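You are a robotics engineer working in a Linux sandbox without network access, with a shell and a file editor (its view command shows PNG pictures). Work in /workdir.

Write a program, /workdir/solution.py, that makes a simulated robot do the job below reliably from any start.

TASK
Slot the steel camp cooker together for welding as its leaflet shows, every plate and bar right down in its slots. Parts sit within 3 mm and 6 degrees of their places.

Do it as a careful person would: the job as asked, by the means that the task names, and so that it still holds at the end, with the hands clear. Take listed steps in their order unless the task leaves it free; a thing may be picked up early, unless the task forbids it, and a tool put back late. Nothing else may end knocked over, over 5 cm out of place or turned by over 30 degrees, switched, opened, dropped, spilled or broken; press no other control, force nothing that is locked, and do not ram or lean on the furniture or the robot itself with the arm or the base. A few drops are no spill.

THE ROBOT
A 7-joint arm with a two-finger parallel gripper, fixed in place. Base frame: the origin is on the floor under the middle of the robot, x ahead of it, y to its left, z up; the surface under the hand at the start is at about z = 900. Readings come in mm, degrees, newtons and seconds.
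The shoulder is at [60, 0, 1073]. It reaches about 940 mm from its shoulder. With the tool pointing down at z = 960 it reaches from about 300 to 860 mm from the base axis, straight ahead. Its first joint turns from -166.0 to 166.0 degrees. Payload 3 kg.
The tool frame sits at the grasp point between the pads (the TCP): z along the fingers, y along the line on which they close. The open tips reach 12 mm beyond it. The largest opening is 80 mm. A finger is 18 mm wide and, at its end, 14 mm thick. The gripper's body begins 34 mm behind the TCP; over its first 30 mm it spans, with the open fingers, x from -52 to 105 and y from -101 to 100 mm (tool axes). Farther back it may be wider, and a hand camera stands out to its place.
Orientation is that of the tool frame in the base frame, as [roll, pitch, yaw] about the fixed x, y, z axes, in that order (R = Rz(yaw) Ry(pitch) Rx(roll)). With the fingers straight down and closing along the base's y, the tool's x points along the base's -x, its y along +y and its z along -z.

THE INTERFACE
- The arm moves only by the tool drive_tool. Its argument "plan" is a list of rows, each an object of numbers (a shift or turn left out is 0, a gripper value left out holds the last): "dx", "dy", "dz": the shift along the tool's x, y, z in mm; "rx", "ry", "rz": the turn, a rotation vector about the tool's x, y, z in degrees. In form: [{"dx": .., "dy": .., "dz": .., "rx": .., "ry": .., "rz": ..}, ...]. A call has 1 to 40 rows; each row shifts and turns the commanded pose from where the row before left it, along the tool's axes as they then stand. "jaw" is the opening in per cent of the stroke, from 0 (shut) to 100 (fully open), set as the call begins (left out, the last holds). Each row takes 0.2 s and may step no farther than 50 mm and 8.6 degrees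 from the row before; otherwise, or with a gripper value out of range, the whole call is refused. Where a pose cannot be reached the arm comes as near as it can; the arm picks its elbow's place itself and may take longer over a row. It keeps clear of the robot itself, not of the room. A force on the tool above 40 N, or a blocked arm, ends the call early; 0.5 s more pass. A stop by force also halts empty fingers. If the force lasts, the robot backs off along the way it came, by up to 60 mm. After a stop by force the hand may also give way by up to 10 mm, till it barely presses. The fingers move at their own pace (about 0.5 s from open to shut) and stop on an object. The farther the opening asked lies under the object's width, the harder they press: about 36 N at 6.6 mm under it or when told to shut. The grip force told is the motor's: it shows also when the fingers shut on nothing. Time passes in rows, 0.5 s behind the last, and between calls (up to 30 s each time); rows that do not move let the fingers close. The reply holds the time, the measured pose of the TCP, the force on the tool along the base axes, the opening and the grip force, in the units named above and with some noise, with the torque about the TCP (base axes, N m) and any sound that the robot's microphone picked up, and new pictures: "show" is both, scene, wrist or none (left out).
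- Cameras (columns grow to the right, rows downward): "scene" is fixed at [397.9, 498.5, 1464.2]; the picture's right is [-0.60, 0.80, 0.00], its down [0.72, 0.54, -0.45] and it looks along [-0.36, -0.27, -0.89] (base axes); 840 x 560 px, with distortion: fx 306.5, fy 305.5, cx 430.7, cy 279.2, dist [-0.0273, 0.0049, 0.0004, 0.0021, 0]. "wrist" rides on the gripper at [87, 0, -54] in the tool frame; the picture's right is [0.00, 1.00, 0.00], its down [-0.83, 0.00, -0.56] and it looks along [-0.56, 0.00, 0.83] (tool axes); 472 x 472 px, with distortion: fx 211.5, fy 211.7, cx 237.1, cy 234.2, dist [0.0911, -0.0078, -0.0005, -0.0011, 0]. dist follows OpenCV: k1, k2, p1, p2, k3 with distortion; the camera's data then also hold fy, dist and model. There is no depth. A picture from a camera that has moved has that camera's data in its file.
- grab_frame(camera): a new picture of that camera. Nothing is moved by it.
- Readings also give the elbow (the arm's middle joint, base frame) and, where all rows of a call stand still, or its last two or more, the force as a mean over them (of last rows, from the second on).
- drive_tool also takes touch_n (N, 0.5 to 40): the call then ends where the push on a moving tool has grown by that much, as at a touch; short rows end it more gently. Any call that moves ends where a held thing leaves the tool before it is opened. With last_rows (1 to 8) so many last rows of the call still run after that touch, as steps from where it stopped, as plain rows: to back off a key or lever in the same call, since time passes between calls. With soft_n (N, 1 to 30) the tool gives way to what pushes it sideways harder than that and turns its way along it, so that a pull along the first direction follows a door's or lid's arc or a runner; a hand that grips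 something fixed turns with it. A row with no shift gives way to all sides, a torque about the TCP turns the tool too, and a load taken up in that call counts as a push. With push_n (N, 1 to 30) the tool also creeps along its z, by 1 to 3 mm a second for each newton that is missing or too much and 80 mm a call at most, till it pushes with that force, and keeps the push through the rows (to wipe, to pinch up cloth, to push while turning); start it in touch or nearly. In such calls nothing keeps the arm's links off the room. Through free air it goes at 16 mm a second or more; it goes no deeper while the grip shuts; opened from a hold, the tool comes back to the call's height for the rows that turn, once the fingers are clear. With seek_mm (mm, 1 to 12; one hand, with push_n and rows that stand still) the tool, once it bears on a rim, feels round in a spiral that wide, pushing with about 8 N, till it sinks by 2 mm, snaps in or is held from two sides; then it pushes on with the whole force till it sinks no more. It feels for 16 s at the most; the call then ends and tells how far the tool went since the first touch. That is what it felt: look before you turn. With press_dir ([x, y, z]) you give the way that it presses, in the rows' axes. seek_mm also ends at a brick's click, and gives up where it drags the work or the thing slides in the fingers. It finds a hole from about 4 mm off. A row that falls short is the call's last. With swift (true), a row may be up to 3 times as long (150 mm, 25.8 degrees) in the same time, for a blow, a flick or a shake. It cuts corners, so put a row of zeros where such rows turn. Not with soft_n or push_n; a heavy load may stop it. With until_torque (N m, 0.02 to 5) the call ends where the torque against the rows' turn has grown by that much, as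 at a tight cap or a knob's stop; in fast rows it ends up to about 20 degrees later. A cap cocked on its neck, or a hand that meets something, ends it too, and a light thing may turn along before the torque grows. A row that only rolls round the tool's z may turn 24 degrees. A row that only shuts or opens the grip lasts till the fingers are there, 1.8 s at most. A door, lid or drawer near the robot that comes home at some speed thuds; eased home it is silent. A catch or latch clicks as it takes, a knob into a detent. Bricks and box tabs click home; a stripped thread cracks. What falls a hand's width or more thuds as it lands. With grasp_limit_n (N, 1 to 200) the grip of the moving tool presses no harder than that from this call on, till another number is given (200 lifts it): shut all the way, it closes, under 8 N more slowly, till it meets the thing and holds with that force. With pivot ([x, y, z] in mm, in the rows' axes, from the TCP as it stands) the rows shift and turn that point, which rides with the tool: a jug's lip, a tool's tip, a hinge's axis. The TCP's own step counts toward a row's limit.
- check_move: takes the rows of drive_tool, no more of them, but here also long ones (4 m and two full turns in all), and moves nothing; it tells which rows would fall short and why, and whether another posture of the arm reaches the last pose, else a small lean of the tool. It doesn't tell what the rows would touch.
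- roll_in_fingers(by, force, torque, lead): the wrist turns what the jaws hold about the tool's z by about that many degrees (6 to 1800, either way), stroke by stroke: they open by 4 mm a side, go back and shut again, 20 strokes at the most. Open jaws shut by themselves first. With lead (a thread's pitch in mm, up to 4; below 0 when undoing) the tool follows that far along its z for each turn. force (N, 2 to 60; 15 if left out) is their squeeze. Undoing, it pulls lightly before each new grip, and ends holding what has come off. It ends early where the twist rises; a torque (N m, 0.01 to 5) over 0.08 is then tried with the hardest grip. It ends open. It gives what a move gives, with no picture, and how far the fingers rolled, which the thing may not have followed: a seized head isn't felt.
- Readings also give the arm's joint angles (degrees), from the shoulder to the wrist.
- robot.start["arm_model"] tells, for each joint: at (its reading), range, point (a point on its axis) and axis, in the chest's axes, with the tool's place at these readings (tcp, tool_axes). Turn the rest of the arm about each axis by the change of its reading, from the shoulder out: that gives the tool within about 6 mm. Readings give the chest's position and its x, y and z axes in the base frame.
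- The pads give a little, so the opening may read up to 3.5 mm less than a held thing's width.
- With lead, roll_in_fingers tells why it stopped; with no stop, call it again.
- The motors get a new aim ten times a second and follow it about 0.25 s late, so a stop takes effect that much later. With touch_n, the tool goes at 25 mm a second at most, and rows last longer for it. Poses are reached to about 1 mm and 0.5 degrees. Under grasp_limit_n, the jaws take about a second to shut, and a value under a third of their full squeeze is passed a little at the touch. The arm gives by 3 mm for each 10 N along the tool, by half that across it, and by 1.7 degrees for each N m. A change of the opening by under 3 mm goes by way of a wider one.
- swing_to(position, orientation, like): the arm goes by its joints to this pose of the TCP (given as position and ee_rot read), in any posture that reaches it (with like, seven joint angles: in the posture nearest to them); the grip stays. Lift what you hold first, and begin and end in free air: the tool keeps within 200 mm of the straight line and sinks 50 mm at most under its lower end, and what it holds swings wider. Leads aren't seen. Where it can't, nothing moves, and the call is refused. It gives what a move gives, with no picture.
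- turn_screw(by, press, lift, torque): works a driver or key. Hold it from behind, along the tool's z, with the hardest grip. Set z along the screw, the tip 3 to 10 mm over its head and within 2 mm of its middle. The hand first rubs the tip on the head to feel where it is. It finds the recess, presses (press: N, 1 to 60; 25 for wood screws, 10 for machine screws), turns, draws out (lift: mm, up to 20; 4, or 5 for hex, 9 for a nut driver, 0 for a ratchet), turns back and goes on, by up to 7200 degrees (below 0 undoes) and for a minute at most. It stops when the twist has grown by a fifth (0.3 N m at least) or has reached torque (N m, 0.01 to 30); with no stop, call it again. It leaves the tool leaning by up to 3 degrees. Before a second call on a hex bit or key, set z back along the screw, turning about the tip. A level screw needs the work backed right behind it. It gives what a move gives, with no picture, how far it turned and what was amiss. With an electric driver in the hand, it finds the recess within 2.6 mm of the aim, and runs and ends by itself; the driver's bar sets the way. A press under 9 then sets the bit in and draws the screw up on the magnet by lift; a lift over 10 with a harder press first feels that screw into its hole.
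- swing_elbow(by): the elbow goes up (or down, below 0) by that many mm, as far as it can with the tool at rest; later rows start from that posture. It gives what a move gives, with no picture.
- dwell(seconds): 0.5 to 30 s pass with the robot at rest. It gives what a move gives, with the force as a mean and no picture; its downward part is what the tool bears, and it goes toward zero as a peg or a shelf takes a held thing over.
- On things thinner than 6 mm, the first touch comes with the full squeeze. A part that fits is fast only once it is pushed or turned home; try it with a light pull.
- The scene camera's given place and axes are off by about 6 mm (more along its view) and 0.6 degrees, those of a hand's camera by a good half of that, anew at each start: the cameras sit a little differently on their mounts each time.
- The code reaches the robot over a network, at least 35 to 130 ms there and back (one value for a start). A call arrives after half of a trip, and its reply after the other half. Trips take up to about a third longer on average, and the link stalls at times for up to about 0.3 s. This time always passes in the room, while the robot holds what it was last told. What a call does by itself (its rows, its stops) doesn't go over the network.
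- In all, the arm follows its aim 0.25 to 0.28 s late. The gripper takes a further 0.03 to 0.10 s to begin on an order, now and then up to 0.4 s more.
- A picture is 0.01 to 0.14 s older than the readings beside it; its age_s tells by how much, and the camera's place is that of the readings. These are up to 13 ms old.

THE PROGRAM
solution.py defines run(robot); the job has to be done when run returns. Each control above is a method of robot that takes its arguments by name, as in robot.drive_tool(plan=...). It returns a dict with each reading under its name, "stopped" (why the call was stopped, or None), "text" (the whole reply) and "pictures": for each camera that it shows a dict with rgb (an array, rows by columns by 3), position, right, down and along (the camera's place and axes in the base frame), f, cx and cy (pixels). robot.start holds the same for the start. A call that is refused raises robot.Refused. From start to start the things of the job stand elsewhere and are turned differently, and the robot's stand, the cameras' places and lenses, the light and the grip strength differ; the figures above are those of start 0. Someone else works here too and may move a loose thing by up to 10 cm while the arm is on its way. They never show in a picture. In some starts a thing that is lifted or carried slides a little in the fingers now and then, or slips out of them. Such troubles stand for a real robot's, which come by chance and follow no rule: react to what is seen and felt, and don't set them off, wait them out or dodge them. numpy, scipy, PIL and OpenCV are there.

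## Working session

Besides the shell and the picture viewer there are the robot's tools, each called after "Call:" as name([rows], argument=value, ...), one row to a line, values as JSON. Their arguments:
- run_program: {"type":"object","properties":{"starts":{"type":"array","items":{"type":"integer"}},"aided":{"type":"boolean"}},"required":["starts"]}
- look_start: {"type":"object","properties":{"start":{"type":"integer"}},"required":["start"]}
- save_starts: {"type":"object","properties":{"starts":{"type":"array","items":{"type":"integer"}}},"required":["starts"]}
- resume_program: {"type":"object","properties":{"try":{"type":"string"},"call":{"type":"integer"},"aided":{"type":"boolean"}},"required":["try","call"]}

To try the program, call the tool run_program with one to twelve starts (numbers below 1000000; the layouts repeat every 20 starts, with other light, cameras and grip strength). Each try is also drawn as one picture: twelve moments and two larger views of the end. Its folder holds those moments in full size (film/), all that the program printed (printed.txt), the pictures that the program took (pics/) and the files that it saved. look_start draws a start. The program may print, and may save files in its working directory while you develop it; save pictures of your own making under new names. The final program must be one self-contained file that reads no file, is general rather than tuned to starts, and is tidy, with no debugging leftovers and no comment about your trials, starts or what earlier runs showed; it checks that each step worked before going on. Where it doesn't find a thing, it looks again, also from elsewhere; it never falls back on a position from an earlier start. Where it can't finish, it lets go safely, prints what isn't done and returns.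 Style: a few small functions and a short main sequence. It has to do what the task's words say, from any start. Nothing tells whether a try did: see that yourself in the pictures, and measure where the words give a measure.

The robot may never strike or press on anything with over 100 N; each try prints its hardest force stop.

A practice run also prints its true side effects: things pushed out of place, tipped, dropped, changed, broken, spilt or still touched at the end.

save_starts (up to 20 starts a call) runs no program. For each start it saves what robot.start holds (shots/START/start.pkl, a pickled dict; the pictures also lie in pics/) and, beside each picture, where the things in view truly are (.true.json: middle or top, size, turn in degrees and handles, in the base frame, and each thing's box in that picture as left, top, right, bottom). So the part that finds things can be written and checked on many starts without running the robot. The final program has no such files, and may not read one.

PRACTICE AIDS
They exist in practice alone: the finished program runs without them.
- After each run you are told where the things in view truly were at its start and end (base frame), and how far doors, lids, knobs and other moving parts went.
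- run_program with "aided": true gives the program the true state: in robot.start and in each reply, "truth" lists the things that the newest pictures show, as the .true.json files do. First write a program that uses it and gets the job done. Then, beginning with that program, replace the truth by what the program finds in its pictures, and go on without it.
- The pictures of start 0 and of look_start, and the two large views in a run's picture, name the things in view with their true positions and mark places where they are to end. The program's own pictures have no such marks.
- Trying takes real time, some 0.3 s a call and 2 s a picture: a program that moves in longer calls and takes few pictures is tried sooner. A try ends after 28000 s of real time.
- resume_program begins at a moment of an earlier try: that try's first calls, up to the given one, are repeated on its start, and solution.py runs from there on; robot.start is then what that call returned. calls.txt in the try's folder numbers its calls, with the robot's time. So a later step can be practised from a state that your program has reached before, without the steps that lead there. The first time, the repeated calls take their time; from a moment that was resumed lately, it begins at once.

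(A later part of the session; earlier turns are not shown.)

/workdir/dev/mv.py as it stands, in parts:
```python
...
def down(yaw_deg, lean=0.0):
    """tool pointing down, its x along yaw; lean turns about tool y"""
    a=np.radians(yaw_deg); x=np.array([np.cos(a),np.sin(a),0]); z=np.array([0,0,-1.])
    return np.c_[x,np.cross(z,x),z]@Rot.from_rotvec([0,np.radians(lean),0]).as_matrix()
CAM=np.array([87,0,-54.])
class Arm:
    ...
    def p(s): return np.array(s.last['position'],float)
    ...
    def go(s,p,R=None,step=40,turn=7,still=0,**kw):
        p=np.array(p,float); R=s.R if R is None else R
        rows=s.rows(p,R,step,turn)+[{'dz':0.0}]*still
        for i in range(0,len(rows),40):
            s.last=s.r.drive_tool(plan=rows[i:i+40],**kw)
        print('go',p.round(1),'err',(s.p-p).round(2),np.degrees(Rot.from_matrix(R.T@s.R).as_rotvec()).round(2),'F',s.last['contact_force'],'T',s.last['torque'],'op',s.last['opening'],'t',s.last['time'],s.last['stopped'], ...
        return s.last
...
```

```bash
cd /workdir; cat > dev/a_geom.py <<'EOF'
"""Slots the camp cooker together: grate, two side plates, vent plate, door plate, three pot bars.

Lengths are in mm, angles in degrees, poses are 4 x 4 matrices. A part's frame lies in the middle
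of its top, with x along it, y across it (the way the fingers close) and z up.
"""
import itertools

import cv2
import numpy as np
from numpy.linalg import inv, norm
from scipy.spatial import cKDTree
from scipy.spatial.transform import Rotation

BENCH_Z = 900.0


# ---------------------------------------------------------------- poses

def pose(xyz=(0, 0, 0), yaw=0.0, pitch=0.0, roll=0.0):
    T = np.eye(4)
    T[:3, :3] = Rotation.from_euler("xyz", [roll, pitch, yaw], degrees=True).as_matrix()
    T[:3, 3] = xyz
    return T


def twist(v):
    """The pose made of a shift v[:3] and a rotation vector v[3:]."""
    T = pose(v[:3])
    T[:3, :3] = Rotation.from_rotvec(v[3:], degrees=True).as_matrix()
    return T


def offset(A, B):
    """Shift and rotation vector that lead from A to B, in A's axes."""
    D = inv(A) @ B
    return np.r_[D[:3, 3], Rotation.from_matrix(D[:3, :3]).as_rotvec(degrees=True)]


def apply(T, points):
    return np.asarray(points, float) @ T[:3, :3].T + T[:3, 3]


def raised(T, height):
    return pose((0, 0, height)) @ T


def heading(v):
    return np.degrees(np.arctan2(v[1], v[0]))


def upright(T):
    return pose(T[:3, 3], heading(T[:3, 1]) - 90)


def unit(v):
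    return v / np.maximum(norm(v, axis=-1, keepdims=True), 1e-9)


# ---------------------------------------------------------------- shapes

class Slab:
    """Flat stock: closed outlines in its frame's x-z plane, with a thickness along y."""

    def __init__(self, loops, thickness, frame=np.eye(4)):
        self.a = np.vstack(loops).astype(float)
        self.b = np.vstack([np.roll(loop, -1, axis=0) for loop in loops]).astype(float)
        self.half, self.frame = thickness / 2, frame

    def edges(self):
        h = self.half
        for (x0, z0), (x1, z1) in zip(self.a, self.b):
            yield apply(self.frame, [(x0, -h, z0), (x1, -h, z1)])
            yield apply(self.frame, [(x0, h, z0), (x1, h, z1)])
            yield apply(self.frame, [(x0, -h, z0), (x0, h, z0)])

    def hides(self, T, eye, points):
        """Which of the points the slab covers, as seen from eye, when its part is at T."""
        into = inv(T @ self.frame)
        eye = apply(into, eye)
        ray = apply(into, points) - eye
        ray -= 0.3 * unit(ray)
        low = np.insert(self.a.min(0), 1, -self.half)
        high = np.insert(self.a.max(0), 1, self.half)
        t = (np.array([low, high]) - eye)[:, None] / np.where(ray == 0, 1e-9, ray)
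        enter, leave = np.maximum(t.min(0).max(1), 0), np.minimum(t.max(0).min(1), 1)
        hidden = enter < leave
        start = (eye + (enter[hidden, None] + 1e-6) * ray[hidden])[:, None, ::2]
        run = ((leave - enter)[hidden, None] * ray[hidden])[:, None, ::2]
        side, gap = self.b - self.a, self.a - start
        det = run[..., 0] * side[:, 1] - run[..., 1] * side[:, 0] + 1e-12
        on_run = (gap[..., 0] * side[:, 1] - gap[..., 1] * side[:, 0]) / det
        on_side = (gap[..., 0] * run[..., 1] - gap[..., 1] * run[..., 0]) / det
        ahead = (on_side >= 0) & (on_side < 1) & (on_run > 0)
        hidden[hidden] = (ahead.sum(1) % 2 == 1) | (ahead & (on_run < 1)).any(1)
        return hidden


class Shape:
    """A part made of slabs, with points sampled along all its edges."""

    def __init__(self, *slabs):
        self.slabs = slabs
        points, along, ids = [], [], []
        for i, (a, b) in enumerate(e for slab in slabs for e in slab.edges()):
            length = norm(b - a)
            if length > 2.9:
                for s in np.linspace(1.3, length - 1.3, max(3, int(length / 2.5))):
                    points.append(a + s * unit(b - a))
                    along.append(unit(b - a))
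                    ids.append(i)
        self.points, self.along, self.ids = np.array(points), np.array(along), np.array(ids)
        self.length, self.width, self.height = np.ptp(self.points, axis=0)


def rectangle(x, z, length, height):
    return [(x + i * length / 2, z + k * height / 2) for i, k in ((-1, -1), (1, -1), (1, 1), (-1, 1))]


def slot(x, z, depth):
    """Left to right, a 5 mm slot with a chamfered mouth; it runs up from z if depth is positive."""
    c = z + np.sign(depth) * 1.5
    return [(x - 4, z), (x - 2.5, c), (x - 2.5, z + depth), (x + 2.5, z + depth), (x + 2.5, c), (x + 4, z)]


def tab(x, z, width, depth):
    left, right, end = x - width / 2, x + width / 2, z - depth
    return [(left, z), (left, end + 1.5), (left + 1.5, end), (right - 1.5, end), (right, end + 1.5), (right, z)]


def outline(length, height, top=(), bottom=()):
    upper = [(-length / 2, 0), *itertools.chain(*top), (length / 2, 0)]
    lower = [(-length / 2, -height), *itertools.chain(*bottom), (length / 2, -height)]
    return upper + lower[::-1]


def lying(loops, thickness):
    return Slab(loops, thickness, pose((0, 0, -thickness / 2), roll=90))


END_OUTLINE = outline(150, 100, bottom=[slot(x, -100, 50) for x in (-55, 55)])
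BASE = Shape(lying([rectangle(0, 0, 170, 170)] + [rectangle(0, y, 41, 4.2) for y in (-30, 30)]
                   + [rectangle(x, y, 25, 5) for x in (-30, 30) for y in (-55, 55)], 8))
GRATE = Shape(lying([rectangle(0, 0, 96, 63)] + [rectangle(x, 0, 6, 44) for x in range(-36, 37, 12)], 3),
              *[Slab([outline(96, 23, bottom=[tab(0, -23, 40, 7)])], 3, pose((0, y, 0))) for y in (-30, 30)])
SIDE = Shape(Slab([outline(150, 100, [slot(x, 0, -50 if abs(x) > 50 else -9) for x in (-55, -30, 0, 30, 55)],
                           [tab(x, -100, 24, 11) for x in (-30, 30)])], 4))
VENT = Shape(Slab([END_OUTLINE], 4))
DOOR = Shape(Slab([END_OUTLINE, rectangle(0, -47, 64, 46)], 4))
BAR = Shape(Slab([outline(144, 30, bottom=[slot(x, -30, 8) for x in (-55, 55)])], 4))
FINGER = Shape(Slab([[(0.2, 12), (16, 12), (18, -10), (30, -36), (8, -36), (6, -14), (0.2, -11)]], 23, pose(yaw=90)))
PALM = Shape(Slab([rectangle(0, -72, 50, 80)], 210))
EOF
cat > dev/rec.py <<'EOF'

class Rec:
    """development only: records every call"""
    def __init__(s,robot):
        s._r=robot; s.start=robot.start; s.Refused=robot.Refused; s.log=[('start',{},s._slim(robot.start))]; s.truth={}
    def _slim(s,r):
        import copy
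        r=dict(r); r['pictures']={k:dict(v,rgb=cv2.imencode('.png',np.ascontiguousarray(v['rgb']))[1]) for k,v in r.get('pictures',{}).items()}
        return r
    def __getattr__(s,n):
        f=getattr(s._r,n)
        def g(**kw):
            r=f(**kw); s.log.append((n,kw,s._slim(r))); return r
        return g
    def save(s):
        import pickle
        pickle.dump(s.log,open('log.pkl','wb'))
EOF
cat dev/a_geom.py dev/mv.py dev/rec.py > solution.py; cat >> solution.py <<'EOF'
def run(robot):
    robot=Rec(robot)
    a=Arm(robot)
    B=np.array([t for t in robot.start['truth'] if t['name']=='cooker base'][0]['centre'])+[0,0,13]
    az=heading(B-[60,0,0])
    def view(target,yaw,lean,h,tilt):
        R=down(az+yaw,lean); x=down(az+yaw)[:,0]
        c=target+[0,0,h]+x*h*np.tan(np.radians(tilt))
        a.go(c-R@CAM,R,still=3); robot.grab_frame(camera='wrist')
    a.go(a.p+[0,0,max(0,1220-a.p[2])])
    view(B,180,10,400,22)
    view(B,100,15,340,20)
    view(B,100,0,190,25)
    view(B,180,20,200,15)
    view(B,270,0,190,25)
    view(B,345,0,190,20)
    view(B,270,15,340,20)
    view(B,225,0,260,20)
    view(B,135,0,260,20)
    view(B,150,25,210,10)
    view(B,240,-10,170,35)
    view(B,315,10,200,20)
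    robot.save()
EOF
```

```text
(no output)
```

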